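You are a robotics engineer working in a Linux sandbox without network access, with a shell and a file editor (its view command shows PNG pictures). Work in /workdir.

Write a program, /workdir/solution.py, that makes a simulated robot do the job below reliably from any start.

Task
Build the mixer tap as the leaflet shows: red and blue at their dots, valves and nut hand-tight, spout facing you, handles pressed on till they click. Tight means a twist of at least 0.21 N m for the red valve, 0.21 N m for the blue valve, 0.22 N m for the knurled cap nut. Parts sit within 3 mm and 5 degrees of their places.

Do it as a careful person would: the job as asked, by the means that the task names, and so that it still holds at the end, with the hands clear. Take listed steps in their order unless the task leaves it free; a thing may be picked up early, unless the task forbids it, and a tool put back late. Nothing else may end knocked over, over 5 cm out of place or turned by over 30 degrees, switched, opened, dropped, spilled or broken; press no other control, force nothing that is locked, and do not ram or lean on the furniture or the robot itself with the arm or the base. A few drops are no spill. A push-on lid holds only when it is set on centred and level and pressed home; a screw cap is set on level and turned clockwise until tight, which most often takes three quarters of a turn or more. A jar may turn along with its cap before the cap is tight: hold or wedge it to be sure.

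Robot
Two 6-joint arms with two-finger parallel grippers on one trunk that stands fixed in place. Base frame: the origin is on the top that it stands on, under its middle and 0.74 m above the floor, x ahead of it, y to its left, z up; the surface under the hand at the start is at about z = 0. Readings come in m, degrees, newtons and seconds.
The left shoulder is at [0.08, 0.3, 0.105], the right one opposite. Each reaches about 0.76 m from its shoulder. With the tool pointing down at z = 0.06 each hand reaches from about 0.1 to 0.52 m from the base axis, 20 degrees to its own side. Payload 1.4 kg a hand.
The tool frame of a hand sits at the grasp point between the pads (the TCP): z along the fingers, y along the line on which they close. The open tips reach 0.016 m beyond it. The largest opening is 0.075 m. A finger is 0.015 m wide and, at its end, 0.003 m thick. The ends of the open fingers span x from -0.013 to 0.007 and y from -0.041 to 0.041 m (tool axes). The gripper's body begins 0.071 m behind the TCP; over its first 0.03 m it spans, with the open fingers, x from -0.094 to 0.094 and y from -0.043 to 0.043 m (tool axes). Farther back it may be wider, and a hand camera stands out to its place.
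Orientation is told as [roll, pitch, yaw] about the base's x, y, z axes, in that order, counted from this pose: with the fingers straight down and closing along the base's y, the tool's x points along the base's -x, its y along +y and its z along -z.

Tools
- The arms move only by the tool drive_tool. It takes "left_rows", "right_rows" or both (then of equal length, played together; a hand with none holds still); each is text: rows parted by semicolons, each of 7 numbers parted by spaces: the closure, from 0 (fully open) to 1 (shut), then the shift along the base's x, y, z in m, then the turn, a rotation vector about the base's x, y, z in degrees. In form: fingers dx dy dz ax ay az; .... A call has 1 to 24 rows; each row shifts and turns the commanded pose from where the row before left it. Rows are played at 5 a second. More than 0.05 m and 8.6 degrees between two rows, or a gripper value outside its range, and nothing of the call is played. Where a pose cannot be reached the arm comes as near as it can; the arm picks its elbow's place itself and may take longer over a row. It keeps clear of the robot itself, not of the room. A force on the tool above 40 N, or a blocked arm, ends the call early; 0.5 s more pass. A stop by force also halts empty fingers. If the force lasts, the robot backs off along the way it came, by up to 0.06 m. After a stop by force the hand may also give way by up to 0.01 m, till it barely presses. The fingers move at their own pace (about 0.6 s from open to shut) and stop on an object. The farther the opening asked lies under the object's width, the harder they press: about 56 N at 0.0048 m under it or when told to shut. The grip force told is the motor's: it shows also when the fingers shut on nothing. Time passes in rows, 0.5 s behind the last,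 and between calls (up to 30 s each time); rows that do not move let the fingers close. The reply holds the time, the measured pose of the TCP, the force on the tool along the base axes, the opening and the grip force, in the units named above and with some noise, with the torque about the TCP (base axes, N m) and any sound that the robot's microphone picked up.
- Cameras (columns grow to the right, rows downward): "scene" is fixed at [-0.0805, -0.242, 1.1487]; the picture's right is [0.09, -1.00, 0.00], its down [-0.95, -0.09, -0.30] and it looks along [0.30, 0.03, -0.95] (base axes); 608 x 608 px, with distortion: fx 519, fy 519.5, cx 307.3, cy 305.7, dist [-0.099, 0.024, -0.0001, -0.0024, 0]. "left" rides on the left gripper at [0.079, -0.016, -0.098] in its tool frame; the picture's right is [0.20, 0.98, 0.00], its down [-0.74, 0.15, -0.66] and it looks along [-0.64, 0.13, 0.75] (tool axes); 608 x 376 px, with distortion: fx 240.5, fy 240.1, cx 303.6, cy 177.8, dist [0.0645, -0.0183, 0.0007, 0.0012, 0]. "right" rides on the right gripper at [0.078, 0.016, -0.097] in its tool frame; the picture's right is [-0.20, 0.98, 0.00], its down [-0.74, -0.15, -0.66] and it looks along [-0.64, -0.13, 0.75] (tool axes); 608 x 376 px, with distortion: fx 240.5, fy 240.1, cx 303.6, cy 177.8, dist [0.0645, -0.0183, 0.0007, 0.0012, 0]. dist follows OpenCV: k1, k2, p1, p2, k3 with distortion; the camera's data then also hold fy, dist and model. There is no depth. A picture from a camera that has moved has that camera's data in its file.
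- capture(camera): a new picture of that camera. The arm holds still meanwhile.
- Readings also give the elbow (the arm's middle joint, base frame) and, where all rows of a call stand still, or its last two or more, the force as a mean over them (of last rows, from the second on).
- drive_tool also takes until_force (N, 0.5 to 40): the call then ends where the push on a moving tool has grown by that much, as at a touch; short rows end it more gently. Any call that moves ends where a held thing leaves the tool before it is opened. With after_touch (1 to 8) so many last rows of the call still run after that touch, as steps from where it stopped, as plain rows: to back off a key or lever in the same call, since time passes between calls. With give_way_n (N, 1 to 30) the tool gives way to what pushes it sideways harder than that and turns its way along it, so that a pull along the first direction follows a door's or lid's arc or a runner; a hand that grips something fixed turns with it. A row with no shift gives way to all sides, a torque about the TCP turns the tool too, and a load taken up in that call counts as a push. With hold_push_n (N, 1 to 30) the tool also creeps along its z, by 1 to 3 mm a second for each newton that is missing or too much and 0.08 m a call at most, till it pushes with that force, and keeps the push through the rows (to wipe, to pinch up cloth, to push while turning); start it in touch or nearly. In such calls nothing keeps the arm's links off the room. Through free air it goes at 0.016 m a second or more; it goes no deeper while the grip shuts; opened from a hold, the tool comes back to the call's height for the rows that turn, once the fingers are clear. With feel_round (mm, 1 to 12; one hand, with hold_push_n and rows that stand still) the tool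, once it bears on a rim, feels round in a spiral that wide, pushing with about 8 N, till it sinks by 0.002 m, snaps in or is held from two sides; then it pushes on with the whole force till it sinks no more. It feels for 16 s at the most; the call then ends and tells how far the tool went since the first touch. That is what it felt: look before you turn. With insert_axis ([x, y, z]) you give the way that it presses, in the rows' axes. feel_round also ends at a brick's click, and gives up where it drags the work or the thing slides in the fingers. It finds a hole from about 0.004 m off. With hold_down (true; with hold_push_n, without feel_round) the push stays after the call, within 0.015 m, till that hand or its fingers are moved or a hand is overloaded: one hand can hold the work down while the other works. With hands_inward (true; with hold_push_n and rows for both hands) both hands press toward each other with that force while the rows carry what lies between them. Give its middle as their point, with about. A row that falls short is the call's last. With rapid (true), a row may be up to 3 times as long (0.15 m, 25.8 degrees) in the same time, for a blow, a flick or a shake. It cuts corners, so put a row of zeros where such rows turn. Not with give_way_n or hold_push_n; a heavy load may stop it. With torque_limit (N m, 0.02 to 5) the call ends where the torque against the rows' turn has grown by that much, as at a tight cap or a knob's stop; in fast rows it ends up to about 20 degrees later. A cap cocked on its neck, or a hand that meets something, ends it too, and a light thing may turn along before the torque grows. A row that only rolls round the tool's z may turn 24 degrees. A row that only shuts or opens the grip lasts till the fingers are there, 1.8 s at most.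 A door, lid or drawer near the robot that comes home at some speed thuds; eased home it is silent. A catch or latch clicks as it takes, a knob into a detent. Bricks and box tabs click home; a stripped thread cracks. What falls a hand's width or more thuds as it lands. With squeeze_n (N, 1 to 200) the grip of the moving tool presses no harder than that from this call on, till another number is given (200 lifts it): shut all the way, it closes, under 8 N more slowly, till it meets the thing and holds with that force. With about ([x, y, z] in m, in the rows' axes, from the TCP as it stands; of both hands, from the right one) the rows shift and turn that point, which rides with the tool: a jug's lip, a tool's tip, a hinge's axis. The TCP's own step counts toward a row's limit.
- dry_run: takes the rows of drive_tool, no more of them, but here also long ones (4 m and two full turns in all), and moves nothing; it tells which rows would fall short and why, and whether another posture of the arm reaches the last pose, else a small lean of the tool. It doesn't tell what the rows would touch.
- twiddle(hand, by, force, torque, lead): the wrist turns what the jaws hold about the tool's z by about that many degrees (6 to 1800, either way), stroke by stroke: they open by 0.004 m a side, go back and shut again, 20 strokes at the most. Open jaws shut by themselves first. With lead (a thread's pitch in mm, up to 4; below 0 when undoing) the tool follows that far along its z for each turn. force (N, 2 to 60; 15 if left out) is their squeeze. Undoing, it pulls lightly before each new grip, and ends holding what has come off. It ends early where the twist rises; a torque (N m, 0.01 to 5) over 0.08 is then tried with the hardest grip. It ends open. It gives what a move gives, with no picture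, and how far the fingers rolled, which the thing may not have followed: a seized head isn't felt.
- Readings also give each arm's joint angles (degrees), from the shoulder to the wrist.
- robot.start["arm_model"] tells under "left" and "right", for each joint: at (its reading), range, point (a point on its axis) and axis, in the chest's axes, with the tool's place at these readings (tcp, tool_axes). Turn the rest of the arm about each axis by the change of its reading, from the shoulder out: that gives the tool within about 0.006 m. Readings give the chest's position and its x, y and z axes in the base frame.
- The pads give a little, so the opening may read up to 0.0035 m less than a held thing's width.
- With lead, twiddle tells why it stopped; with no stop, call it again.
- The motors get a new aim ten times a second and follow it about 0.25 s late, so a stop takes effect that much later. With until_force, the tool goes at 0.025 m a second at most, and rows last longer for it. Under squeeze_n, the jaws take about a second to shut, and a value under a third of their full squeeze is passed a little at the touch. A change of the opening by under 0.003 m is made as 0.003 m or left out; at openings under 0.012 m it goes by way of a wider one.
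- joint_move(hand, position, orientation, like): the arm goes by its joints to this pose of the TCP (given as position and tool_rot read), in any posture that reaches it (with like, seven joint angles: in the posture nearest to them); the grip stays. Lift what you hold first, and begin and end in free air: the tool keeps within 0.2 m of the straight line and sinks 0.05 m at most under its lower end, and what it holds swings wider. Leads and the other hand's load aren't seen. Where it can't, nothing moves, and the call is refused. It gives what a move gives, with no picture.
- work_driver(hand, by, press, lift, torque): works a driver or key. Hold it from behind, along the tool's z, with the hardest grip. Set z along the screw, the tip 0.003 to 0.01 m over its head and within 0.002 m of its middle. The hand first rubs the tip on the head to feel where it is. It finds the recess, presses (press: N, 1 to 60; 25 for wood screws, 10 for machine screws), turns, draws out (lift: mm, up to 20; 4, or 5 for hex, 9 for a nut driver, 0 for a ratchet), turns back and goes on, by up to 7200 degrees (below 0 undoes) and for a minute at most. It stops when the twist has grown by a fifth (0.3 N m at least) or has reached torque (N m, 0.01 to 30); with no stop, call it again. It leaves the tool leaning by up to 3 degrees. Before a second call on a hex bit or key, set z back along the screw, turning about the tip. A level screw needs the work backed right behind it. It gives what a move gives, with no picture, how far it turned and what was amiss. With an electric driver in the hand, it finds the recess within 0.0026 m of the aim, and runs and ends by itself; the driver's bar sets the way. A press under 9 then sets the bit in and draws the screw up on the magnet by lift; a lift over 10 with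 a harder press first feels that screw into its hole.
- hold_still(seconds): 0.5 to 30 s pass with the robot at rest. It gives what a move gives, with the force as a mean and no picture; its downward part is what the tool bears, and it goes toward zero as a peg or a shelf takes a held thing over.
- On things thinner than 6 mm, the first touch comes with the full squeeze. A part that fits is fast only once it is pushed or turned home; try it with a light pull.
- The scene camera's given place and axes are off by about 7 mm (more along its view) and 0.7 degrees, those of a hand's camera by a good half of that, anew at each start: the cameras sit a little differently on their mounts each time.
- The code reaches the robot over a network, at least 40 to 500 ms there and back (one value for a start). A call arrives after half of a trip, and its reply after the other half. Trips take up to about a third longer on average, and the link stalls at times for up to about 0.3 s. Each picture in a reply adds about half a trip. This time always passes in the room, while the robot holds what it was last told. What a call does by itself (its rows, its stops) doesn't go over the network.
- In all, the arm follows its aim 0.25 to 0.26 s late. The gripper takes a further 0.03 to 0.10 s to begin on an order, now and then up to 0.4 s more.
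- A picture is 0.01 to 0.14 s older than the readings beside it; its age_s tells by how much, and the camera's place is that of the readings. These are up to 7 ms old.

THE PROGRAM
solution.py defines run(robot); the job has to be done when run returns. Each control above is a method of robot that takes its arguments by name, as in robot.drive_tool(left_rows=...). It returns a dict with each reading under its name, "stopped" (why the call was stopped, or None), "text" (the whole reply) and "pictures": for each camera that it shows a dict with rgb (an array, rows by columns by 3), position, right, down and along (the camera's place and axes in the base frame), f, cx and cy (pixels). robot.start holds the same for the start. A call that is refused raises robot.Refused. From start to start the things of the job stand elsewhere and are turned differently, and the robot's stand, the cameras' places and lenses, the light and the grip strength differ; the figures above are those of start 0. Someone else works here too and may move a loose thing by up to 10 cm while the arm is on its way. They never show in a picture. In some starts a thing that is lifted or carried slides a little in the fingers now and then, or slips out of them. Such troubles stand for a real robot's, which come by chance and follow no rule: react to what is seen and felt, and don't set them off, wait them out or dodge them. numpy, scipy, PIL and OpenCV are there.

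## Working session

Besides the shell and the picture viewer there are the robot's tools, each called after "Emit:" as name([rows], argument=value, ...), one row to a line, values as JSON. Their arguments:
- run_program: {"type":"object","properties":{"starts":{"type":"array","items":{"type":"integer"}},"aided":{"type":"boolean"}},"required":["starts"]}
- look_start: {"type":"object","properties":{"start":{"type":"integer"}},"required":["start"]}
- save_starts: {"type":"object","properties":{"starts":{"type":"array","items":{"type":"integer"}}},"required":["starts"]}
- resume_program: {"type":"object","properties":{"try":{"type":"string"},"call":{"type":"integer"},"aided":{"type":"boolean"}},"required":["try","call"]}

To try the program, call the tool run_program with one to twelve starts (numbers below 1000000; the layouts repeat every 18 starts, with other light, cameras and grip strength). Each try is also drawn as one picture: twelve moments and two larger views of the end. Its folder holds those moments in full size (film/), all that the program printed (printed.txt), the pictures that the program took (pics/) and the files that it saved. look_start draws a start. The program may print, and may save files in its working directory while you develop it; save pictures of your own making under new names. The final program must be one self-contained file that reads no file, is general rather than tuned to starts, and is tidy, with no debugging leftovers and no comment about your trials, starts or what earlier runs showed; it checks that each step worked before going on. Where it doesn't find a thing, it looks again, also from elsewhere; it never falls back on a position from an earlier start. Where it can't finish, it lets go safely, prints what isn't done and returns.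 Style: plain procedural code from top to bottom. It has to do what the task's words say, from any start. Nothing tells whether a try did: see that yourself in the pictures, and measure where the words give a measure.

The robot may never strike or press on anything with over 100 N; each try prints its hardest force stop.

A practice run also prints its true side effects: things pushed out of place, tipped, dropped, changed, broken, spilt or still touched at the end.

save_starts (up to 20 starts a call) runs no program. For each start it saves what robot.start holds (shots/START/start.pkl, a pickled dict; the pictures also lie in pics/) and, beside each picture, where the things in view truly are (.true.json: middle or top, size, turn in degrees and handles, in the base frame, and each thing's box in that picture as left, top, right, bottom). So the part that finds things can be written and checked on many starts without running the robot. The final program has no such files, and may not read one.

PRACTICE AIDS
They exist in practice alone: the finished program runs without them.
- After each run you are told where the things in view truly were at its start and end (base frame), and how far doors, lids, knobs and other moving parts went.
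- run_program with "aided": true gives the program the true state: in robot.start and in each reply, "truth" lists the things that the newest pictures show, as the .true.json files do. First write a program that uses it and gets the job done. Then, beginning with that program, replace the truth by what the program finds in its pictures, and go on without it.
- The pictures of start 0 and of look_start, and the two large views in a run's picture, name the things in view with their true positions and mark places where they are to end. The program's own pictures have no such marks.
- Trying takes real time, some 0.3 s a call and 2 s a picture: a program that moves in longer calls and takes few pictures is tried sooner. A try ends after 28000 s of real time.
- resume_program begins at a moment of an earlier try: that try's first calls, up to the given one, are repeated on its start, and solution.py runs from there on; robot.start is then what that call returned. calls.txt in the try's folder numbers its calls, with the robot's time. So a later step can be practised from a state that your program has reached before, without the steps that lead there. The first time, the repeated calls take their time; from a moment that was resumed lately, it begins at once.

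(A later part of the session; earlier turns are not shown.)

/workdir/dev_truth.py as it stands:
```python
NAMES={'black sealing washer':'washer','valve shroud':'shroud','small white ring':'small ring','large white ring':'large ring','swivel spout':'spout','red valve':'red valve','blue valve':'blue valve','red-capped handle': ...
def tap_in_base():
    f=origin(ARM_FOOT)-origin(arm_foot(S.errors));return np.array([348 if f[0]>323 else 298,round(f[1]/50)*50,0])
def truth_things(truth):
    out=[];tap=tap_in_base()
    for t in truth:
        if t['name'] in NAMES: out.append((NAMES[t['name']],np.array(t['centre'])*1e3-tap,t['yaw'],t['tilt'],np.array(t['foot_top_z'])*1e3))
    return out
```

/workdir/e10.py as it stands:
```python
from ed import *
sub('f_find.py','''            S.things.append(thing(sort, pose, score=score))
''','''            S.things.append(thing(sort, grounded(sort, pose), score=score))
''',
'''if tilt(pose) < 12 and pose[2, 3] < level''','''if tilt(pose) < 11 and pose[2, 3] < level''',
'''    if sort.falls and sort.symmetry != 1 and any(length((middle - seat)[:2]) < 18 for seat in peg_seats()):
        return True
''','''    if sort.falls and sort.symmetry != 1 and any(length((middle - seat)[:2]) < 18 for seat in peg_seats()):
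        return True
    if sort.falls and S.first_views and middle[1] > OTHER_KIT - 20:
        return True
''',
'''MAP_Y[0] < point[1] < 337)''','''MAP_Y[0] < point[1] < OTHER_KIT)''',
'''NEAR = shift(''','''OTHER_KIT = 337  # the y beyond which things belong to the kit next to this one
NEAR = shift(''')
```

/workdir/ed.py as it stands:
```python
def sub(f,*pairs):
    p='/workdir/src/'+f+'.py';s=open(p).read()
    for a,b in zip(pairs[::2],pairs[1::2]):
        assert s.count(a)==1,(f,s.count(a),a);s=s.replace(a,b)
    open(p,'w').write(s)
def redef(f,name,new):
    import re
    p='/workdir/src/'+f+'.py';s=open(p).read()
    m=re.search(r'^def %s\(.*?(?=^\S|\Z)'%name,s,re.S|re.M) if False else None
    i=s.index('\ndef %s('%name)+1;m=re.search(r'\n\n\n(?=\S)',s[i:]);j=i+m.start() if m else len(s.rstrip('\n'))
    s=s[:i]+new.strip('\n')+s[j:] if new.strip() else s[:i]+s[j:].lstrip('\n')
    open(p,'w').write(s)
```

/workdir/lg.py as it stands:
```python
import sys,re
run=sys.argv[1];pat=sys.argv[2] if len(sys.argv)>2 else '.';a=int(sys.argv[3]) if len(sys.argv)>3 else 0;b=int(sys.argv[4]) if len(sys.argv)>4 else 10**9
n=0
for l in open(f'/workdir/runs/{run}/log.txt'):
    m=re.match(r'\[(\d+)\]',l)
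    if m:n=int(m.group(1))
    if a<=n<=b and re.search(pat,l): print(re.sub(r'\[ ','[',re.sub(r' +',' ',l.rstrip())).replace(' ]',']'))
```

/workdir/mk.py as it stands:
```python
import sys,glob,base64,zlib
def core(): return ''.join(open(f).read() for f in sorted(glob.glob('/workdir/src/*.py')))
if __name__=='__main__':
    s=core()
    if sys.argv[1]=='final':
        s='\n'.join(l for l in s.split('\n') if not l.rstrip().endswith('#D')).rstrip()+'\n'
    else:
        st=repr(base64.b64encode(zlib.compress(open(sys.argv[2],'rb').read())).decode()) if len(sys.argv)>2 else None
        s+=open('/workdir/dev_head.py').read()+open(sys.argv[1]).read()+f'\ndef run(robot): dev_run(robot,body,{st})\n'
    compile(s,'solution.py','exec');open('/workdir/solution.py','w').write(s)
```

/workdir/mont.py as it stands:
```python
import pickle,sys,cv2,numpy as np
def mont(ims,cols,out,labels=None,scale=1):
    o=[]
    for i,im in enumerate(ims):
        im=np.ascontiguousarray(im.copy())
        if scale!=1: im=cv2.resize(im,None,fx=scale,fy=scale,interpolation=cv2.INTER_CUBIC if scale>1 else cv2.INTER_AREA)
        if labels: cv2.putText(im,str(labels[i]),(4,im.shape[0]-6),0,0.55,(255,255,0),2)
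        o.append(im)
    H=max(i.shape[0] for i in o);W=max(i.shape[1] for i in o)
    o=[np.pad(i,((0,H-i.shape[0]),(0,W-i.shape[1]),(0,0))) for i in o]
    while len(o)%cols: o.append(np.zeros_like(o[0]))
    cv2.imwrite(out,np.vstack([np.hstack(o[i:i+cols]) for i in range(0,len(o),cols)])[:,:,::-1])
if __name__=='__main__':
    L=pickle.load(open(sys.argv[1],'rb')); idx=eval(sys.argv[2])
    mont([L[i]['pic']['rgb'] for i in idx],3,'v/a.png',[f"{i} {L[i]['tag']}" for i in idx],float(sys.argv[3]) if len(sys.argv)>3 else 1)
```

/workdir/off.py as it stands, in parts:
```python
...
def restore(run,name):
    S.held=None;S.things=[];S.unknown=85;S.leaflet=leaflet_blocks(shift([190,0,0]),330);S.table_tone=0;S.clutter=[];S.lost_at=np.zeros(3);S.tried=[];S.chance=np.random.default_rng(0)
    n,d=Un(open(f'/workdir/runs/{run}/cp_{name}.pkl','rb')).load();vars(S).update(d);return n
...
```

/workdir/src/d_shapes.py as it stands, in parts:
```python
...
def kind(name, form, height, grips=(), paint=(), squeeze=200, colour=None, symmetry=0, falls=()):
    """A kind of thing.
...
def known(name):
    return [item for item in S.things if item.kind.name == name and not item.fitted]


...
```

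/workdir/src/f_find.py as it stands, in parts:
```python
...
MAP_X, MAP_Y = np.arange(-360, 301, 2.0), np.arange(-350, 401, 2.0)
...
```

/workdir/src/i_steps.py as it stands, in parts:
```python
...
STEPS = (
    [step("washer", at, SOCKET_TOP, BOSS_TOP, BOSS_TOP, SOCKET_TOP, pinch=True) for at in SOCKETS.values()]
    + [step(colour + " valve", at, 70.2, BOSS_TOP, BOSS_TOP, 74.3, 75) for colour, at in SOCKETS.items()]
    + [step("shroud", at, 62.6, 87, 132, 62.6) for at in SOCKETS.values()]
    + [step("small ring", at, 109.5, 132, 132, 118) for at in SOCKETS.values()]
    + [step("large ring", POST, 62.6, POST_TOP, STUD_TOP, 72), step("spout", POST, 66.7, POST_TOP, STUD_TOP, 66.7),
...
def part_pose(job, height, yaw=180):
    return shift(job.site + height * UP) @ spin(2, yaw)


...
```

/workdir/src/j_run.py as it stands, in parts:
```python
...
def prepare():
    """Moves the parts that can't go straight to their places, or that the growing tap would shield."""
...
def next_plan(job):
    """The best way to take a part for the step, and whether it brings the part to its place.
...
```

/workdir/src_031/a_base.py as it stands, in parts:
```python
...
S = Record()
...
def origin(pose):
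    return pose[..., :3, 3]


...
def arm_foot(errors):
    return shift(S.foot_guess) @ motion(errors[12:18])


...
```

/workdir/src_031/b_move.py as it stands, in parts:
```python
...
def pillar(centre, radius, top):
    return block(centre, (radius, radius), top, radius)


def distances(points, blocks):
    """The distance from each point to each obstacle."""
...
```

```bash
cd /workdir; sed -i "s/sub('f_find.py'/sub('f_find'/" e10.py; python e10.py; cat d2.py | head -30; cat t9.py; cat t13.py
```

```text
exec(open('off.py').read());exec(open('dev_truth.py').read())
if len(sys.argv)<3: LOG=io.StringIO()
run=sys.argv[1]
restore(run,'cal');n0=Un(open(f'runs/{run}/cp_cal.pkl','rb')).load()[0];C=calls(run);vs=[load_view(run,n,C) for n in shots(C) if n<=n0 or run<'020']
T={}
for c in C.values():
    for t in c['reply'].get('truth') or []:
        if c['n']<=n0 or run<'020': T[(t['name'],tuple(t['centre']))]=t
TT=truth_things(T.values());t0=time.time()
take_stock(vs,1);o=[]
for sort in KINDS.values():
    o+=['MISSING '+sort.name]*missing(sort)
    for i in known(sort.name):
        p=carry(i.pose,sort.middle if sort.name!='spout' else [54.5,0,37]);d=min([length((t[1]-p)) for t in TT if t[0]==sort.name]+[999])
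        if d>5: o.append('%s off %.0f %s'%(sort.name,d,p.round()))
S.unknown=0;S.robot=Record(count=max(C))
if run<'020': os.chdir('runs/'+run);checkpoint('det')
print(run,'%.0fs'%(time.time()-t0),o)
def body(robot):
    if not hasattr(S,'q'): begin(robot);raise_hands();persist(get_ready)
    if S.lost_at is None: S.lost_at=np.zeros(3)
    if not hasattr(S,'done'): persist(prepare);S.done=0;checkpoint('prep')
    while S.done<len(STEPS):
        job=STEPS[S.done];note('=== STEP',S.done,job.kind.name)
        persist(fit_part,job);S.done+=1;checkpoint('s%d'%S.done)
    persist(keep_spout_aimed);persist(park);print('all done')
exec(open('/workdir/t9.py').read().split('def body')[0])
_travel=travel
P_DROP=0.42
def travel(goal):
    if S.held and S.to_drop:
        S.to_drop=False
        path=route(S.q,goal,moving_balls(),obstacles()+[HEADROOM]);k=int(S.rng.integers(1,min(8,len(path))))
        rows=row_texts(path[:k],1) if k>1 else []
        rows+=row_texts(np.r_[path,path[-1:],path[-1:]][k-1:k+2],1-min(S.opening+14,75)/75)
        name=S.held.kind.name
        drive(rows);note('DROPPED',name,'row',k,'of',len(path),'at',origin(tool()));play([S.q]*4);set_opening(0);check_hold()
    return _travel(goal)
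def persist(action,*arguments):
    S.tried=[]
    for tries in range(5):
        try:
            if tries: free_hand()
            return action(*arguments)
        except (Failed,ValueError) as problem:
            note("TROUBLE",problem,traceback.format_exc() if isinstance(problem,ValueError) else "")
    raise Failed("it went wrong too often")
def body(robot):
    S.to_drop=False;S.rng=np.random.default_rng(int(robot.start['pictures']['scene']['rgb'].astype(int).sum()))
    if not hasattr(S,'q'): begin(robot);raise_hands();persist(get_ready)
    if not hasattr(S,'done'): persist(prepare);S.done=0;checkpoint('prep')
    lost=[]
    while S.done<len(STEPS) and len(lost)<2:
        job=STEPS[S.done];note('=== STEP',S.done,job.kind.name);S.to_drop=S.rng.random()<P_DROP
        try: persist(fit_part,job)
        except Failed:
            note('UNRECOVERED',job.kind.name,[t for t in truth_things(S.robot.truth or []) if t[0]==job.kind.name]);lost.append(job.kind.name);print('lost',job.kind.name)
            if job.kind.name.endswith(('valve','spout')): break
            free_hand()
            if not fitted_by(job):
                if not missing(job.kind): S.things.remove(min(known(job.kind.name),key=lambda i:length(origin(i.pose)-S.lost_at)))
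                S.things.append(thing(job.kind,shift([0,0,-300]),job))
        S.done+=1;checkpoint('s%d'%S.done)
    persist(park);print('end',lost)
```

View /workdir/v/a.png

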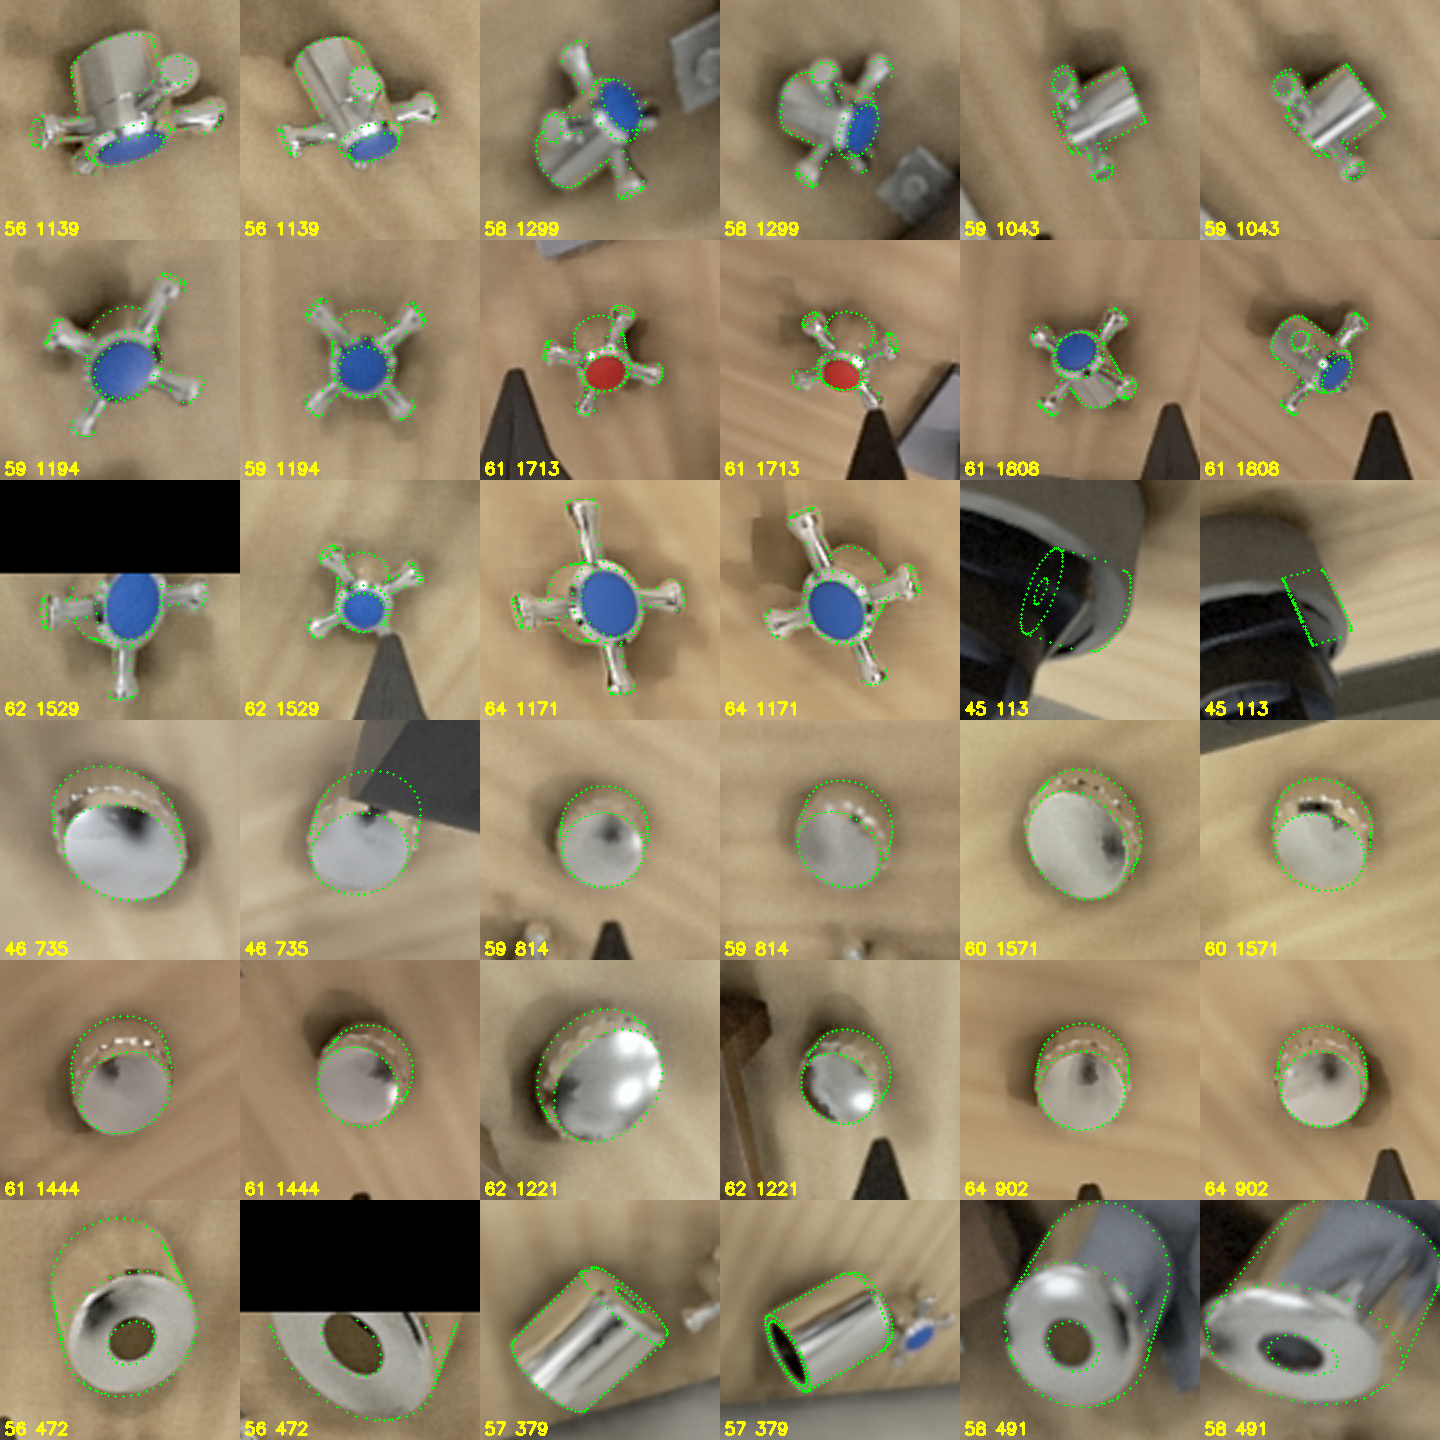

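```bash
cd /workdir; cat > e11.py <<'EOF'
from ed import *
sub('f_find','''    if not (MAP_X[0] < point[0] < MAP_X[-1] and MAP_Y[0] < point[1] < OTHER_KIT) or distances(point, S.leaflet).min() < 0:
        return []
''','''    inside = MAP_X[0] < point[0] < MAP_X[-1] and MAP_Y[0] < point[1] < OTHER_KIT
    if not inside or distances(point, S.leaflet + [pillar(origin(arm_foot(S.errors)), 70, 900)]).min() < 0:
        return []
''')
EOF
python e11.py; export OMP_NUM_THREADS=1 OPENBLAS_NUM_THREADS=1; ls runs | grep -E '^03[01]' | tr '\n' ' '; time (ls runs | grep -E '^03[01]' | xargs -P2 -n1 python d2.py)
```

```text
030_start40 030_start41 030_start42 030_start44 030_start45 030_start46 030_start47 030_start48 030_start49 030_start54 031_start56 031_start57 031_start58 031_start59 031_start60 031_start61 031_start62 031_start63 031_start64 031_start65 030_start41 47s ['red valve off 7 [-33. 325.  12.]']
030_start40 49s []
030_start42 46s []
030_start44 46s []
030_start46 47s []
030_start45 49s []
030_start47 46s []
030_start48 57s ['MISSING red handle']
030_start49 51s []
030_start54 46s []
031_start56 47s []
031_start57 46s []
031_start58 45s []
031_start59 43s ['red valve off 7 [-32. 326.  13.]']
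031_start60 51s []
031_start61 48s []
031_start62 48s []
031_start63 48s []
031_start65 48s []
031_start64 50s []
real	8m8.977s
user	16m5.275s
sys	0m3.316s
```

```bash
cd /workdir; export OMP_NUM_THREADS=1 OPENBLAS_NUM_THREADS=1; grep -nE 'found|slab' runs/030_start48/log.txt | head -24 | cut -c1-140; python d2.py 030_start48 v 2>&1 | tail -5; cat hb.py | head -40
```

```text
48:[55] slab (8, 215) 0.8 [  0.   0.   1. 188. -48.   0.]
49:[55] slab (135, 62.5) 0.8 [  0.   0.   0.  10. 242.   0.]
50:[55] slab (100, 35) 0.84 [  0.   0. -86. 110.  -2.   0.]
51:[55] found red valve 0.6 [  0.52  -0.65  -0.05 -23.8  272.31  11.16]
52:[55] found blue valve 0.52 [ -6.53  87.61   6.81  24.37 144.95  14.21]
53:[55] found large ring 0.87 [  0.19   0.52   0.02 110.5  208.9   17.44]
54:[55] found large ring 0.86 [  0.11   0.61  -0.01 109.93 273.8   17.42]
55:[55] found small ring 0.87 [ -0.85   3.14   0.4   45.38 209.69  16.58]
56:[55] found small ring 0.82 [ -1.49   1.86   0.07  44.9  274.06  17.06]
57:[55] found washer 0.83 [ -0.07   0.75   0.05 -91.01 208.19  18.93]
58:[55] found washer 0.75 [ -1.07   1.09   0.08 -91.68 271.89  19.61]
59:[55] found spout 0.52 [ -0.23   0.06  95.97 116.77 -65.31   7.99]
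60:[55] found blue handle 0.42 [  -0.08   -0.03   54.62   -4.5  -239.07    0.01]
61:[55] found shroud 0.49 [   0.14   -0.05   -0.14 -121.06  104.9    -0.01]
62:[55] found shroud 0.47 [   0.18    0.16    0.22   75.74 -185.31   -0.02]
63:[55] found nut 0.65 [   0.03    0.02   -0.01 -124.84 -221.24    0.  ]
72:[87] slab (8, 215) 0.86 [  0.   0.   1. 188. -48.   0.]
73:[87] slab (135, 62.5) 0.78 [  0.   0.   0.   8. 242.   0.]
74:[87] slab (100, 35) 0.78 [  0.   0.  94. 110.   0.   0.]
75:[87] found red handle 0.39 [   0.      0.04    6.81 -137.69  -41.12   -0.01]
[0]   candidate red handle 0.24 True [  -0.04    0.03   80.2  -138.59  -40.17    0.  ]
[0]   candidate red handle 0.18 True [-38.32  74.55 120.11 -33.02 148.74   9.28]
[0]   candidate red handle 0.17 True [  31.     56.4    29.6   181.28 -115.34    8.88]
[0]   candidate red handle 0.15 True [-39.54  75.56 122.24 -77.71 148.08   9.73]
030_start48 54s ['MISSING red handle']
# replays looks before and after each grip against the truth
exec(open('/workdir/off.py').read())
WIDE=lambda j:False
exec(os.environ.get('X',''))
def episodes(run,names):
    C=calls(run);K=pickle.load(open(f'runs/{run}/kept.pkl','rb'));taps={k['call']:k['items'][0][1] for k in K if k['tag']=='tap'};E=[];last=None
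    for k in K:
        if k['tag'] not in ('inspect','hold'): continue
        if k['tag']=='inspect' and (last!='inspect' or len(E[-1])==2): E.append([])
        last=k['tag'];k['tap']=taps.get(k['call'])
        if E: E[-1].append(k)
    return C,[e for e in E if len(e)>2 and (not names or e[0]['items'][0][0].endswith(names))]
def replay(run,names):
    global LOG,look,set_opening,keep,check_hold
    LOG=io.StringIO();keep=lambda *a:0;check_hold=lambda:0;S.tried=[];C,E=episodes(run,names);out=[]
    for e in E:
        sort=KINDS[e[0]['items'][0][0]];item=None
        for j,k in enumerate(e):
            v=kept_view(run,k,C);S.robot=Record(truth=k['truth'],count=k['call']);look=lambda:v;ok='';hid=None
            me=min((i for i in S.things if i.kind is sort),key=lambda i:length(origin(i.pose)-origin(k['items'][0][1])))
            if item is None: item=me;item.pose=grounded(sort,item.pose);S.held=None
            else: S.things=[item if i is me else i for i in S.things]
            item.fitted=False
            try:
                if j<2: inspect(item,j==0);P=item.pose
                else:
                    if j==2:
                        g=max(n for n,c in C.items() if n<k['call'] and 'squeeze_n' in c['kw']);take_reading(C[g-1]['reply']);set_opening=lambda *a,**kw:take_reading(C[g]['reply'])
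                        shut_on(item,min(sort.grips,key=lambda r:abs(r.width-C[g]['reply']['right_opening']*1e3)));v=kept_view(run,k,C);S.things=[item if i.kind is sort and np.allclose(i.pose,me.pose) else i for i in S.things]
                    hid=None if k['tap'] is None else moved_solids(assembly(item).solids,k['tap']);S.hold_edges=np.inf if WIDE(j) else S.hold_edges;measure_hold(v,hid);P=v.tool@S.hold
            except Failed: ok='FAILED';P=item.pose if j<2 or not S.held else v.tool@S.hold
            T=np.eye(4) if k['tap'] is None else k['tap'];est,t=truth_near(sort,inverse(T)@P)
            if t: out.append(dict(run=run,call=k['call'],j=j,name=sort.name,e=est-t[1],tilt=tilt(inverse(T)@P),true=t[3],depth=(est-t[1])@unit(est-origin(inverse(T)@v.eye)),tap=k['tap'] is not None,ok=ok,line=LOG.getvalue().split('\n')[-2].split(sort.name)[-1],im=overlay(v,[(sort.form,P,hid)],carry(P,sort.middle),50 if sort.height<6 else 75,3.2 if sort.height<6 else 2.1)))
            if ok and j<3: break
    return out
if __name__=='__main__':
    import multiprocessing as mp,re
    runs=sorted(r.split('/')[-1] for p in sys.argv[1].split(',') for r in glob.glob('runs/%s*'%p));names=tuple(sys.argv[2].split(',')) if len(sys.argv)>2 and sys.argv[2] else None
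    lim=float(sys.argv[3]) if len(sys.argv)>3 else 2.2
    with mp.Pool(2) as p: R=sum(p.starmap(replay,[(r,names) for r in runs]),[])
```

```bash
cd /workdir; export OMP_NUM_THREADS=1 OPENBLAS_NUM_THREADS=1; time SHOW=0 python hb.py 030 shroud,spout,nut,handle 2>&1 | cut -c1-200 | tail -40
```

```text
nut        look2 n 10 xy med 1.9 p90 2.9 max 3.2 | z -0.0 sd 0.7 | depth 0.9 sd 0.6 | tilt sd 0.1 | failed 0
nut        first n 9 xy med 0.8 p90 1.6 max 1.9 | z 0.4 sd 1.0 | depth 0.4 sd 1.0 | tilt sd 0.8 | failed 0
nut        attap n 28 xy med 1.0 p90 2.0 max 2.1 | z 0.4 sd 1.1 | depth 0.5 sd 1.0 | tilt sd 1.1 | failed 0
shroud     look2 n 19 xy med 2.5 p90 3.7 max 5.4 | z -0.1 sd 0.4 | depth 1.8 sd 1.5 | tilt sd 0.3 | failed 0
shroud     first n 19 xy med 0.7 p90 3.1 max 5.1 | z 0.4 sd 1.1 | depth -0.5 sd 2.0 | tilt sd 1.3 | failed 0
shroud     attap n 71 xy med 0.8 p90 3.7 max 7.4 | z 0.2 sd 1.0 | depth -0.5 sd 2.0 | tilt sd 1.5 | failed 0
spout      look2 n 10 xy med 1.9 p90 3.0 max 4.4 | z 2.6 sd 1.7 | depth -2.7 sd 1.6 | tilt sd 0.2 | failed 0
spout      first n 10 xy med 1.7 p90 3.3 max 3.4 | z 0.9 sd 1.5 | depth -0.8 sd 2.0 | tilt sd 0.8 | failed 0
spout      attap n 28 xy med 1.5 p90 2.8 max 3.4 | z 0.3 sd 1.4 | depth 0.3 sd 1.8 | tilt sd 0.9 | failed 0
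handle     look2 n 16 xy med 1.5 p90 2.1 max 2.7 | z -0.2 sd 0.6 | depth 0.5 sd 1.2 | tilt sd 0.1 | failed 0
handle     first n 16 xy med 1.3 p90 2.0 max 2.6 | z -1.0 sd 0.8 | depth 1.3 sd 1.4 | tilt sd 0.8 | failed 0
handle     attap n 51 xy med 1.4 p90 2.5 max 3.2 | z -1.1 sd 0.9 | depth 1.3 sd 1.4 | tilt sd 0.9 | failed 0
real	0m29.469s
user	0m46.904s
sys	0m0.651s
```

```bash
cd /workdir; export OMP_NUM_THREADS=1 OPENBLAS_NUM_THREADS=1; tail -12 hb.py | cut -c1-330; python hb.py 030,031 shroud 3.6 2>&1 | cut -c1-190 | grep -v ' j1 ' | tail -44
```

```text
    for n in dict.fromkeys(r['name'] if 'ring' in r['name'] else r['name'].split()[-1] for r in R):
        for lab,sel in (('look2',lambda r:r['j']==1),('first',lambda r:r['j']==3),('attap',lambda r:r['tap'])):
            Q=[r for r in R if r['name'].endswith(n) and sel(r) and abs(r['tilt']-r['true'])<90 and length(r['e'])<25]
            if Q:
                x=np.array([[length(r['e'][:2]),r['e'][2],r['depth'],r['tilt']-r['true']] for r in Q])
                print('%-10s %s n %d xy med %.1f p90 %.1f max %.1f | z %.1f sd %.1f | depth %.1f sd %.1f | tilt sd %.1f | failed %d'%(n,lab,len(x),*np.percentile(x[:,0],[50,90,100]),np.median(x[:,1]),x[:,1].std(),np.median(x[:,2]),x[:,2].std(),x[:,3].std(),sum(bool(r['ok']) for r in Q)))
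    bad=[r for r in R if (r['tap'] and abs(r['tilt']-r['true'])<90 and (length(r['e'][:2])>lim or abs(r['tilt']-r['true'])>5))];seen={};show=[]
    for r in bad:
        k=(r['run'],r['name']);seen[k]=seen.get(k,0)+1
        if seen[k]<=2: show.append(r)
    for r in show[:int(os.environ.get('SHOW',15))]: print(r['run'][-2:],r['call'],r['j'],r['name'],r['e'].round(1),'%.0f/%d'%(r['tilt'],r['true']),re.sub(' +',' ',r['line']),r['ok'])
    if show: mont([r['im'] for r in show[:15]],5,'v/a.png',['%s %d'%(r['run'][-2:],r['call']) for r in show[:15]])
shroud     look2 n 51 xy med 2.5 p90 3.9 max 8.2 | z -0.3 sd 1.4 | depth 1.9 sd 2.1 | tilt sd 2.9 | failed 0
shroud     first n 42 xy med 0.7 p90 2.4 max 7.8 | z 0.3 sd 1.4 | depth -0.4 sd 2.2 | tilt sd 3.1 | failed 0
shroud     attap n 176 xy med 0.9 p90 4.4 max 7.8 | z -0.1 sd 1.7 | depth -0.3 sd 2.9 | tilt sd 4.2 | failed 0
41 483 4 shroud [-3.7  0.6  1. ] 2/4  0.58 0.75 0 [-0.06 -0.49 0.48 -0.41 -0.06 -0.39] 42.3 bank -0.93 
41 491 5 shroud [-3.9  0.1  1. ] 5/1  0.53 0.77 0 [-0.02 0.05 0.19 0.17 0.07 0. ] 42.3 bank -1.13 
42 442 5 shroud [-5.1 -1.3  1.2] 3/2  0.45 0.67 0.0 [ 0.41 3.13 -0.7 0.69 -0.12 -4.4 ] 42.7 bank -0.35 
44 402 3 shroud [ 4.5  2.4 -1.5] 0/1  0.54 0.73 0 [-0.22 -0.18 0.44 0.01 0.08 -0.16] 41.7 bank -0.35 
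44 406 4 shroud [ 3.7  0.7 -0.6] 0/1  0.54 0.71 0 [ 0.14 0.64 -0.28 0.26 -0.19 -1.46] 41.7 bank -0.04 
46 501 3 shroud [ 3.4 -2.  -1.2] 0/4  0.57 0.78 0 [-0.02 -0.2 -0.37 -0.06 -0.05 0.04] 42.2 bank 0.38 
58 536 3 shroud [ 7.4  2.4 -5.8] 0/15  0.51 0.65 0 [-0. -0.6 0.01 -0.11 -0.72 0.28] 43.0 bank -0.71 
58 540 4 shroud [ 6.6  1.9 -5.2] 0/15  0.44 0.6 0.0 [-0.12 0.15 0.18 0.05 -0.07 -1.21] 43.0 bank -0.93 
59 462 3 shroud [ 0.2 -0.3 -0.4] 0/9  0.57 0.69 0 [ 0.04 0.29 -0.16 -0.03 -0.18 0.78] 42.9 bank -0.31 
59 467 4 shroud [-0.6  0.1 -0.9] 0/9  0.51 0.66 0 [-0.07 0.09 0.27 0.1 0.07 -0.44] 42.9 bank -0.58 
61 741 5 shroud [ 2.9 -2.3 -2.1] 2/5  0.62 0.7 0 [-0.01 -1.34 -0.07 0.64 0.22 -0.08] 40.9 bank -0.48 
63 623 5 shroud [-3.6  0.9 -4.7] 7/5  0.64 0.77 0.0 [ 0.29 -8.29 -0.12 -0.83 -0.03 1.83] 42.3 bank -0.34 
65 798 3 shroud [0.3 0.3 0.1] 3/11  0.55 0.69 0 [-0.09 -1.59 0.2 -0.71 -0.25 -1.86] 41.8 bank -0.79 
65 802 4 shroud [ 1.1 -0.1 -2.1] 2/11  0.59 0.72 0 [-0.14 0.89 0.33 0.69 -0. 0.79] 41.8 bank -1.15 
```

View /workdir/v/a.png

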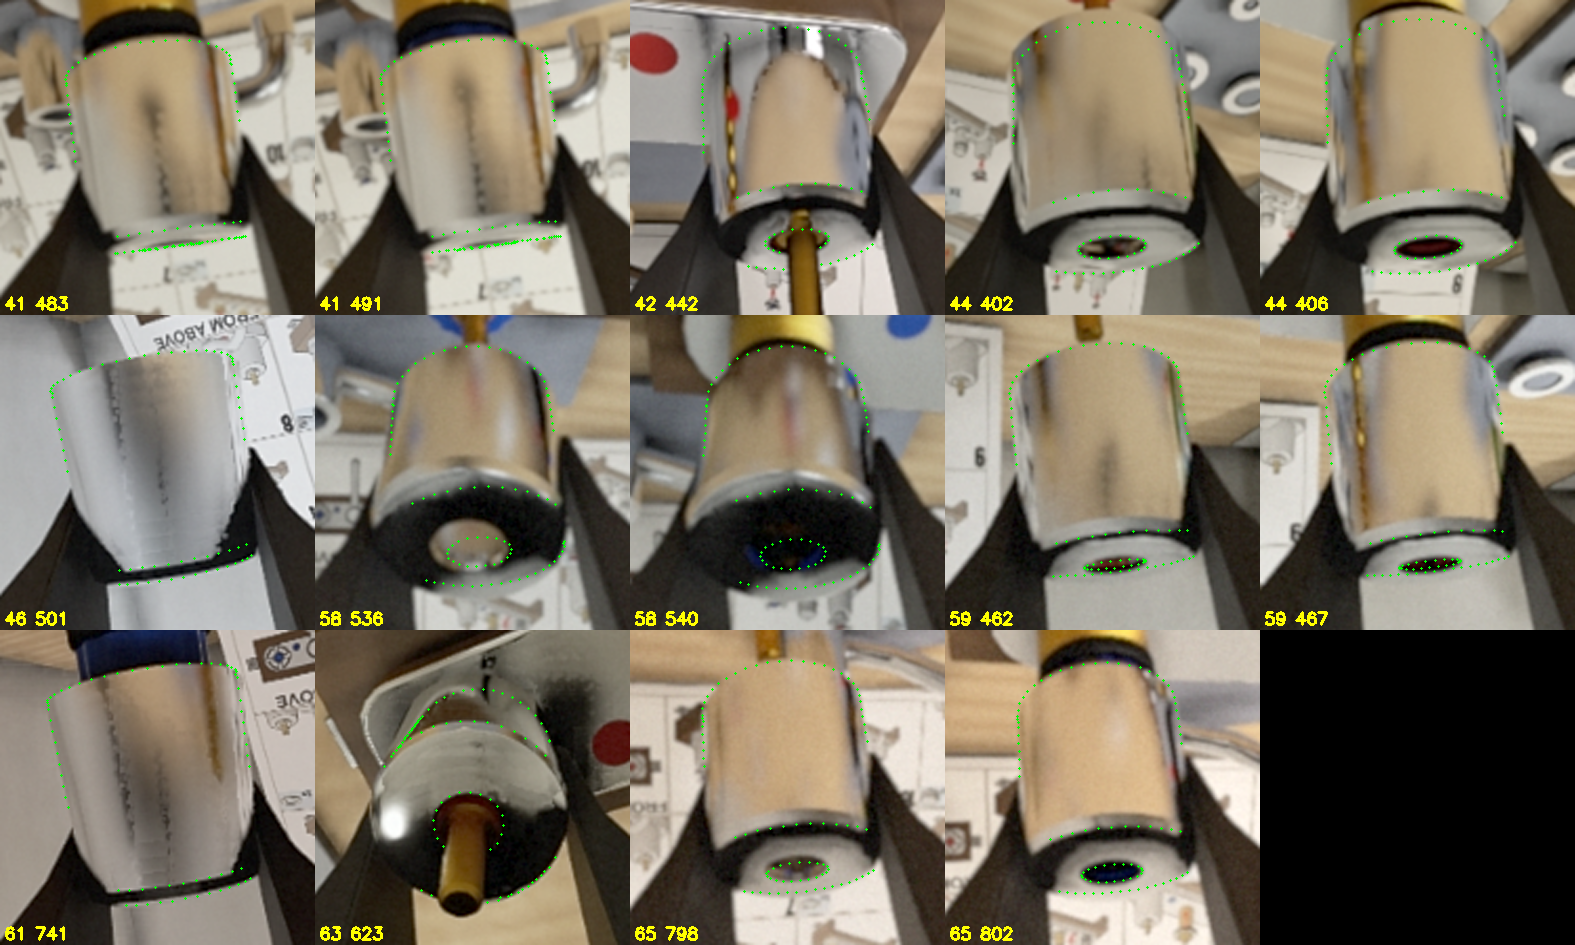

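```bash
cd /workdir; for r in 030_start41 030_start42 030_start44 030_start46; do echo == $r; python lg.py $r 'hold shroud|peck|inserted|take shroud|TROUBLE' 380 520 | cut -c1-150 | grep -B1 -A6 'take shroud' | head -14; done
```

```text
== 030_start41
[413] take shroud lean 20 cost 1.9 (30, 44, 9) 5.5 [-7.99 -17.13 139.42 44.82 105.15 38.67]
[423] hold shroud 0.64 0.77 0 [-0.13 1.58 0.21 0.07 -0. -3.29] 42.3
[425] hold shroud 0.54 0.69 0 [-0.3 -0.1 0.5 0.04 0.08 0.36] 42.3
[429] hold shroud 0.66 0.82 0 [0.13 0.64 -0.21 0.24 -0.07 -0.93] 42.3
[430] peck 0.0 0.0 [-0.08 0.15 3.63]
[434] pecked [0.21 -0.06 -2.44] inside -6
[437] hold shroud 0.68 0.82 0 [0.03 0.59 -0.06 -0.08 -0.04 -0.29] 42.3
--
[462] inserted [-1.18 -0.95 64.2] 0.37 lag 8.98
[466] take shroud lean 40 cost 4.11 (30, 44, 9) 5.5 [-52. -12.78 142.76 18.32 115.54 29.08]
[476] hold shroud 0.66 0.83 0 [-0.15 5.5 0.81 1.81 0.04 -0.03] 42.3
[478] hold shroud 0.53 0.67 0 [0.13 -1.8 -0.83 -1.03 -0.46 -2.39] 42.3
[483] hold shroud 0.57 0.75 0 [0.01 -2.92 -0.03 -0.79 -0.1 -3.14] 42.3
[484] peck 0.0 0.0 [-0.16 -0.44 2.11]
== 030_start42
[409] take shroud lean 20 cost 1.67 (30, 44, 9) 5.5 [35.05 -18.66 140.25 42.03 99.81 37.38]
[422] hold shroud 0.66 0.81 0 [-0.38 1.95 0.59 0.36 0.15 -4.69] 42.7
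[424] hold shroud 0.62 0.82 0 [0.02 -0.16 -0.03 -0.03 0.01 -0.43] 42.7
[428] hold shroud 0.71 0.85 0 [-0.23 0.33 0.37 0.13 0.14 -0.19] 42.7
[431] peck 0.0 0.0 [-0.28 0.02 3.37]
[435] pecked [-1.11 0.7 -8.14] inside -6
[442] hold shroud 0.36 0.64 0 [0.12 0.75 -0.2 -0.2 -0.29 0.63] 42.7
[442] inserted [0.71 -0.7 63.02] 0.24 lag 10.03
[448] take shroud lean 20 cost 1.87 (30, 44, 9) 5.5 [-38.78 -19.7 140.4 48.41 72.11 -53.49]
[458] hold shroud 0.61 0.78 0 [-0.5 1.71 0.77 -0.3 0.05 -4.33] 41.7
[460] hold shroud 0.61 0.82 0 [0.51 0.3 -0.82 0.04 -0.2 -0.43] 41.7
[464] hold shroud 0.7 0.89 0 [-0.09 -0.12 0.15 0.04 0.16 -0.72] 41.7
[468] peck 0.0 0.0 [0.55 -0.38 3.27]
[471] pecked [1.02 -0.78 -0.33] inside -6
== 030_start44
[387] take shroud lean 25 cost 1.87 (30, 44, 9) 5.5 [-12.39 17.57 106.38 33.4 88.74 0.27]
[400] hold shroud 0.61 0.66 0 [0.07 -0.09 -0.14 -0.83 -0.65 -0.27] 41.7
[402] hold shroud 0.54 0.74 0 [-0.22 -0.23 0.44 -0. 0.08 -0.15] 41.7
[406] hold shroud 0.54 0.7 0 [0.16 0.64 -0.31 0.26 -0.21 -1.38] 41.7
[410] peck 0.0 0.0 [0.98 -0.36 1.31]
[415] pecked [2.06 0.71 -9.04] inside -6
[422] hold shroud 0.48 0.72 0 [-0.29 0.21 0.59 0.13 0.32 -0.17] 41.7
[422] inserted [1.81 1.73 61.95] 0.41 lag 10.16
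[426] take shroud lean 20 cost 2.83 (30, 44, 9) 5.5 [-22.76 -34.73 148.67 56.55 73.96 -48.69]
[436] hold shroud 0.55 0.63 0 [0.2 -0.56 -0.31 -1.12 -0.34 -0.12] 41.7
[438] hold shroud 0.52 0.65 0 [0.54 0.22 -0.85 -0.01 -0.44 0.51] 41.7
[442] hold shroud 0.56 0.71 0 [0.03 0.74 -0.05 0.3 0.25 -1.82] 41.7
[443] peck 0.0 0.0 [-0.29 -0.04 3.34]
[448] pecked [0.81 0.37 -8.98] inside -6
== 030_start46
[454] take shroud lean 20 cost 1.74 (30, 44, 9) 5.5 [-19.51 0.37 124.97 35.26 91.13 -2.08]
[464] hold shroud 0.71 0.85 0 [0.15 0.94 -0.22 -1.32 0.3 -2.22] 41.8
[466] hold shroud 0.74 0.93 0 [0.01 0.04 -0.01 0.01 0.01 0.01] 41.8
[470] hold shroud 0.7 0.86 0 [0.03 0.05 -0.04 -0.01 0.12 -0.38] 41.8
[471] peck 0.0 0.0 [-0.1 0.44 2.63]
[475] pecked [-0.74 -0.08 -8.47] inside -6
[482] hold shroud 0.53 0.79 0 [0.3 -0.11 -0.45 -0.03 -0.45 1.29] 41.8
[482] inserted [0.61 0.29 63.75] 1.64 lag 10.47
[487] take shroud lean 55 cost 10.82 (30, 44, 9) 3.0 [-11.7 34. 96.82 -4.33 105.59 8.17]
[499] hold shroud 0.66 0.75 0 [-0. 2.93 -0.11 0.36 -0.18 -3.99] 42.2
[501] hold shroud 0.58 0.75 0 [-0.01 -1.01 -0.14 -0.22 -0.04 -0.26] 42.2
[504] hold shroud 0.65 0.77 0 [0.04 1.36 0.74 0.39 0.38 -0.21] 42.2
[505] peck 0.0 0.0 [0.27 0.32 3.15]
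[509] pecked [0.29 -0.56 -8.46] inside -6
```

```bash
cd /workdir; export OMP_NUM_THREADS=1 OPENBLAS_NUM_THREADS=1; cat t.py; cat dev_head.py | head -70
```

```text
exec(open('off.py').read())
LOG=io.StringIO()
run=sys.argv[1];restore(run,'det');t0=time.time();out=[]
def move_aside(plan):
    out.append('   move %s cost %.1f lean %d grip %s to %s'%(plan.item.kind.name,plan.cost,plan.lean,plan.grip,origin(plan.goal).round()));plan.item.pose=plan.goal
prepare()
o=[]
for job in STEPS:
    L=known(job.kind.name)
    if not L: o.append('none');continue
    direct=sorted((p for i in L for p in fitting_plans(i,i.pose,job)),key=lambda p:p.cost)
    if not direct or direct[0].cost>12:
        m=moving_plans(L[0],job);out.append('   %s direct %s moves %s at %s tilt %d yaw %d r %d'%(job.kind.name,[round(p.cost,1) for p in direct[:1]],[round(p.cost,1) for p in m[:1]],carry(L[0].pose,job.kind.middle).round(),tilt(L[0].pose),azimuth(L[0].pose[:3,2]),length(origin(L[0].pose)-origin(arm_foot(S.errors)))))
    it=direct[0].item if direct else L[0];o.append('%.0f/%d'%(direct[0].cost,direct[0].lean) if direct else 'X')
    it.fitted=True;it.pose=part_pose(job,job.seat)
print(run,'%.0fs'%(time.time()-t0),' '.join(o));print('\n'.join(out))
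# ---- development harness
import pickle,time,traceback,os,io,base64,zlib
np.set_printoptions(precision=2,suppress=True,linewidth=220)
LOG=io.StringIO()
def note(*a):
    print('[%d]'%getattr(getattr(S,'robot',None),'count',0),*[round(float(x),2) if isinstance(x,(float,np.floating)) else x for x in a],file=LOG)
Record.score=1.0;S.slack=0;S.first_views=[];S.first_places=[];S.first_busy=0;S.in_vain=[]
class Spy:
    def __init__(s,robot,count=0): s._r=robot;s.count=count;s.start=robot.start;s.Refused=robot.Refused;s.log=[];s.truth=robot.start.get('truth')
    def __getattr__(s,name):
        def f(**kw):
            r=getattr(s._r,name)(**kw);s.count+=1
            if r.get('truth'): s.truth=r['truth']
            l={k:v for k,v in r.items() if k!='pictures'};l['pictures']={k:{a:b for a,b in c.items() if a!='rgb'} for k,c in (r.get('pictures') or {}).items()}
            s.log.append(dict(n=s.count,name=name,kw=kw,reply=l,errors=getattr(S,'errors',None),foot=getattr(S,'foot_guess',None)));return r
        return f
class Pk(pickle.Pickler):
    def persistent_id(s,o):
        if isinstance(o,Record) and hasattr(o,'grips'): return ('kind',o.name)
        if isinstance(o,Record) and hasattr(o,'seat'): return ('job',STEPS.index(o))
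        if o is Record: return ('cls','')
class Un(pickle.Unpickler):
    def persistent_load(s,p): return Record if p[0]=='cls' else STEPS[p[1]] if p[0]=='job' else {**KINDS,'tray':TRAY,'rest':REST}[p[1]]
def checkpoint(name):
    d={k:v for k,v in vars(S).items() if k not in ('robot','first_views')}
    d['reading']={k:v for k,v in d['reading'].items() if k!='pictures'}
    v=d.get('open_view')
    if v: d['open_view']=Record(free=v.free,lens=v.lens,dist=v.dist)
    with open('cp_%s.pkl'%name,'wb') as f: Pk(f).dump((S.robot.count,d))
    note('checkpoint',name)
def dev_run(robot,body,state=None):
    t0=time.time();c0=time.process_time();count=0;S.clutter=[];S.lost_at=np.zeros(3);S.tried=[];S.chance=np.random.default_rng(0);S.first_views=[];S.first_places=[];S.first_busy=0;S.in_vain=[]
    if state: count,d=Un(io.BytesIO(zlib.decompress(base64.b64decode(state)))).load();vars(S).update(d)
    spy=Spy(robot,count);S.robot=spy
    try: body(spy)
    except Exception: e=traceback.format_exc();note(e);print(e[-900:])
    finally:
        print('calls',spy.count,'real %.0f cpu %.0f'%(time.time()-t0,time.process_time()-c0))
        pickle.dump(spy.log,open('calls.pkl','wb'));open('log.txt','w').write(LOG.getvalue());pickle.dump(KEPT,open('kept.pkl','wb'))
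KEPT=[]
def keep(view,tag,items):
    KEPT.append(dict(call=view.call,tag=tag,items=items,hold=getattr(S,'hold',None),truth=S.robot.truth,held=S.held.kind.name if S.held else None,things=[(i.kind.name,i.pose,bool(i.fitted)) for i in S.things]))

exec(open('/workdir/dev_truth.py').read())
ASSIST=False
def said(): return [l for l in S.reading['text'].split('\n') if not l.startswith(('left','right','chest','t:'))]
def truth_near(sort,pose):
    est=carry(pose,sort.middle if sort.name!='spout' else SPOUT_MID);T=[t for t in truth_things(S.robot.truth or []) if t[0]==sort.name]
    return est,(min(T,key=lambda t:length(t[1]-est)) if T else None)
def truth_of(item):
    est,t=truth_near(item.kind,item.pose)
    if t: note('   TRUE',t[1],'est-true',est-t[1],'tilt',t[3],'yaw',t[2])
def assist(view,tap):
    P=held_pose(tap);est,t=truth_near(S.held.kind,P)
    if t:
        ray=unit(est-origin(inverse(tap)@view.eye));d=(est-t[1])@ray
        note('   HELD est-true',est-t[1],'along ray %.1f'%d,'tilt %.1f true %s'%(tilt(P),t[3]))
        if ASSIST and S.held.kind.name!='spout': S.hold=inverse(view.tool)@tap@shift(-d*ray)@P
SPOUT_MID=[54,0,38]
```

```bash
cd /workdir; export OMP_NUM_THREADS=1 OPENBLAS_NUM_THREADS=1; cat > t.py <<'EOF'
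exec(open('off.py').read())
LOG=io.StringIO()
run=sys.argv[1];restore(run,'det');t0=time.time();out=[];S.tried=[];S.slack=0;S.held=None
easiest=lambda p:p[:1];find_missing=lambda s:0
def move_aside(plan):
    out.append('%s %.0f/%d g%d'%(plan.item.kind.name,plan.cost,plan.lean,plan.item.kind.grips.index(plan.grip)));plan.item.pose=plan.goal
prepare()
o=[]
for job in STEPS:
    if not known(job.kind.name): o.append('none');continue
    for _ in range(3):
        p,d=next_plan(job)
        if d: break
        move_aside(p)
    o.append('%.0f/%d'%(p.cost,p.lean)+('g%d'%job.kind.grips.index(p.grip))*(p.grip is not job.kind.grips[0])+'s'*bool(S.slack));p.item.fitted=job;p.item.pose=part_pose(job,job.seat)
print(run[-2:],'%.0fs'%(time.time()-t0),' '.join(o),out)
EOF
time (ls runs | grep -E '^03[01]' | xargs -P2 -n1 python t.py)
```

```text
41 22s 2/10 2/10 7/-50 6/-45 3/30 4/40 3/15 3/15 2/20 2/20 4/25 3/15 2/20 2/20 ['blue valve 13/-70 g0']
40 33s 2/10 2/15 2/25 8/55 2/20 3/20 4/20 6/25 4/25 2/20 7/35 3/15 7/40 2/20 ['blue valve 10/100 g0', 'nut 6/0 g0']
42 23s 2/10 2/10 8/-50 6/-45 2/20 2/15 3/15 3/15 2/15 2/20 3/20 4/15 2/20 2/25 ['blue valve 12/-90 g0']
44 23s 2/10 2/15 2/25 6/-45 2/25 3/20 4/20 6/25 4/25 2/20 7/35 3/10 2/25 5/40 ['blue valve 14/-75 g0']
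45 27s 2/10 3/20 8/-45 8/-60 2/20 3/20 4/20 7/25 4/25 2/15 8/35 3/15 2/25 2/15 ['blue valve 13/95 g0', 'nut 5/0 g0']
46 36s 2/10 2/15 2/25 7/55 2/20 2/20 4/20 6/25 4/25 2/20 7/35 4/15 4/30 2/20 ['blue valve 10/100 g0', 'shroud 12/50 g0']
47 33s 2/15 3/20 6/-45 6/-45 2/25 2/20 5/25 9/35 6/30 3/20 10/40 4/15 3/25 3/10 ['red valve 13/-85 g0', 'blue valve 13/-90 g0']
48 23s 2/10 3/20 2/25 8/-55 2/20 2/20 4/15 6/25 4/25 2/15 7/35 4/10 none 2/20 ['blue valve 12/85 g0']
49 27s 2/10 2/10 1/15 7/50 2/20 2/20 3/15 3/15 2/15 2/20 3/20 3/15 2/20 3/30 ['blue valve 9/95 g0']
54 35s 2/5 2/10 7/-45 8/-50 2/25 2/20 3/10 3/15 2/15 2/20 2/15 3/15 2/20 2/20 ['red valve 12/100 g0', 'blue handle 8/35 g1']
56 38s 2/10 2/5 6/50 7/-45 2/20 2/20 3/15 3/15 2/15 2/20 3/20 4/10 3/15 4/40 ['red valve 14/85 g2', 'blue valve 9/85 g0']
57 27s 2/10 2/15 2/20 7/55 2/20 2/20 4/15 5/20 3/20 2/20 6/30 4/10 7/45 3/30 ['blue valve 9/100 g0']
59 23s 2/10 2/10 8/-50 6/-45 3/30 4/40 3/15 3/15 2/20 2/20 4/25 3/15 2/20 2/20 ['blue valve 12/-70 g0']
58 34s 2/10 2/15 2/25 8/-50 2/20 3/20 4/20 6/25 4/25 2/20 7/35 3/15 8/40 2/20 ['blue valve 10/100 g0', 'nut 5/0 g0']
60 24s 2/10 2/5 8/-50 6/-45 2/20 2/15 3/15 3/15 2/15 2/20 3/20 4/15 2/20 2/25 ['blue valve 12/-90 g0']
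61 24s 2/10 2/10 6/55 6/-40 2/25 3/20 4/15 4/20 2/20 2/20 4/25 3/15 2/25 4/35 ['red valve 14/100 g2']
62 22s 2/10 2/15 2/25 6/-45 2/25 3/20 4/20 6/25 4/25 2/20 7/35 3/10 2/25 5/40 ['blue valve 14/-75 g0']
63 26s 2/10 3/20 8/-40 8/-60 2/20 3/20 4/20 7/25 4/25 2/15 8/35 3/15 2/25 2/15 ['blue valve 12/100 g0', 'nut 5/0 g0']
64 35s 2/10 2/15 2/25 7/55 2/20 2/20 4/20 6/25 4/25 2/20 7/35 4/15 3/30 2/20 ['blue valve 10/105 g0', 'shroud 12/50 g0']
65 33s 2/15 3/20 6/-45 6/-45 2/25 2/20 5/25 9/35 6/30 3/20 10/40 4/15 3/25 2/20 ['red valve 13/-85 g0', 'blue valve 15/-90 g0']
real	4m51.319s
user	9m20.100s
sys	0m10.538s
```

```bash
cd /workdir; python mk.py t13.py; rm -rf src_032; cp -r src src_032
```

```text
(no output)
```

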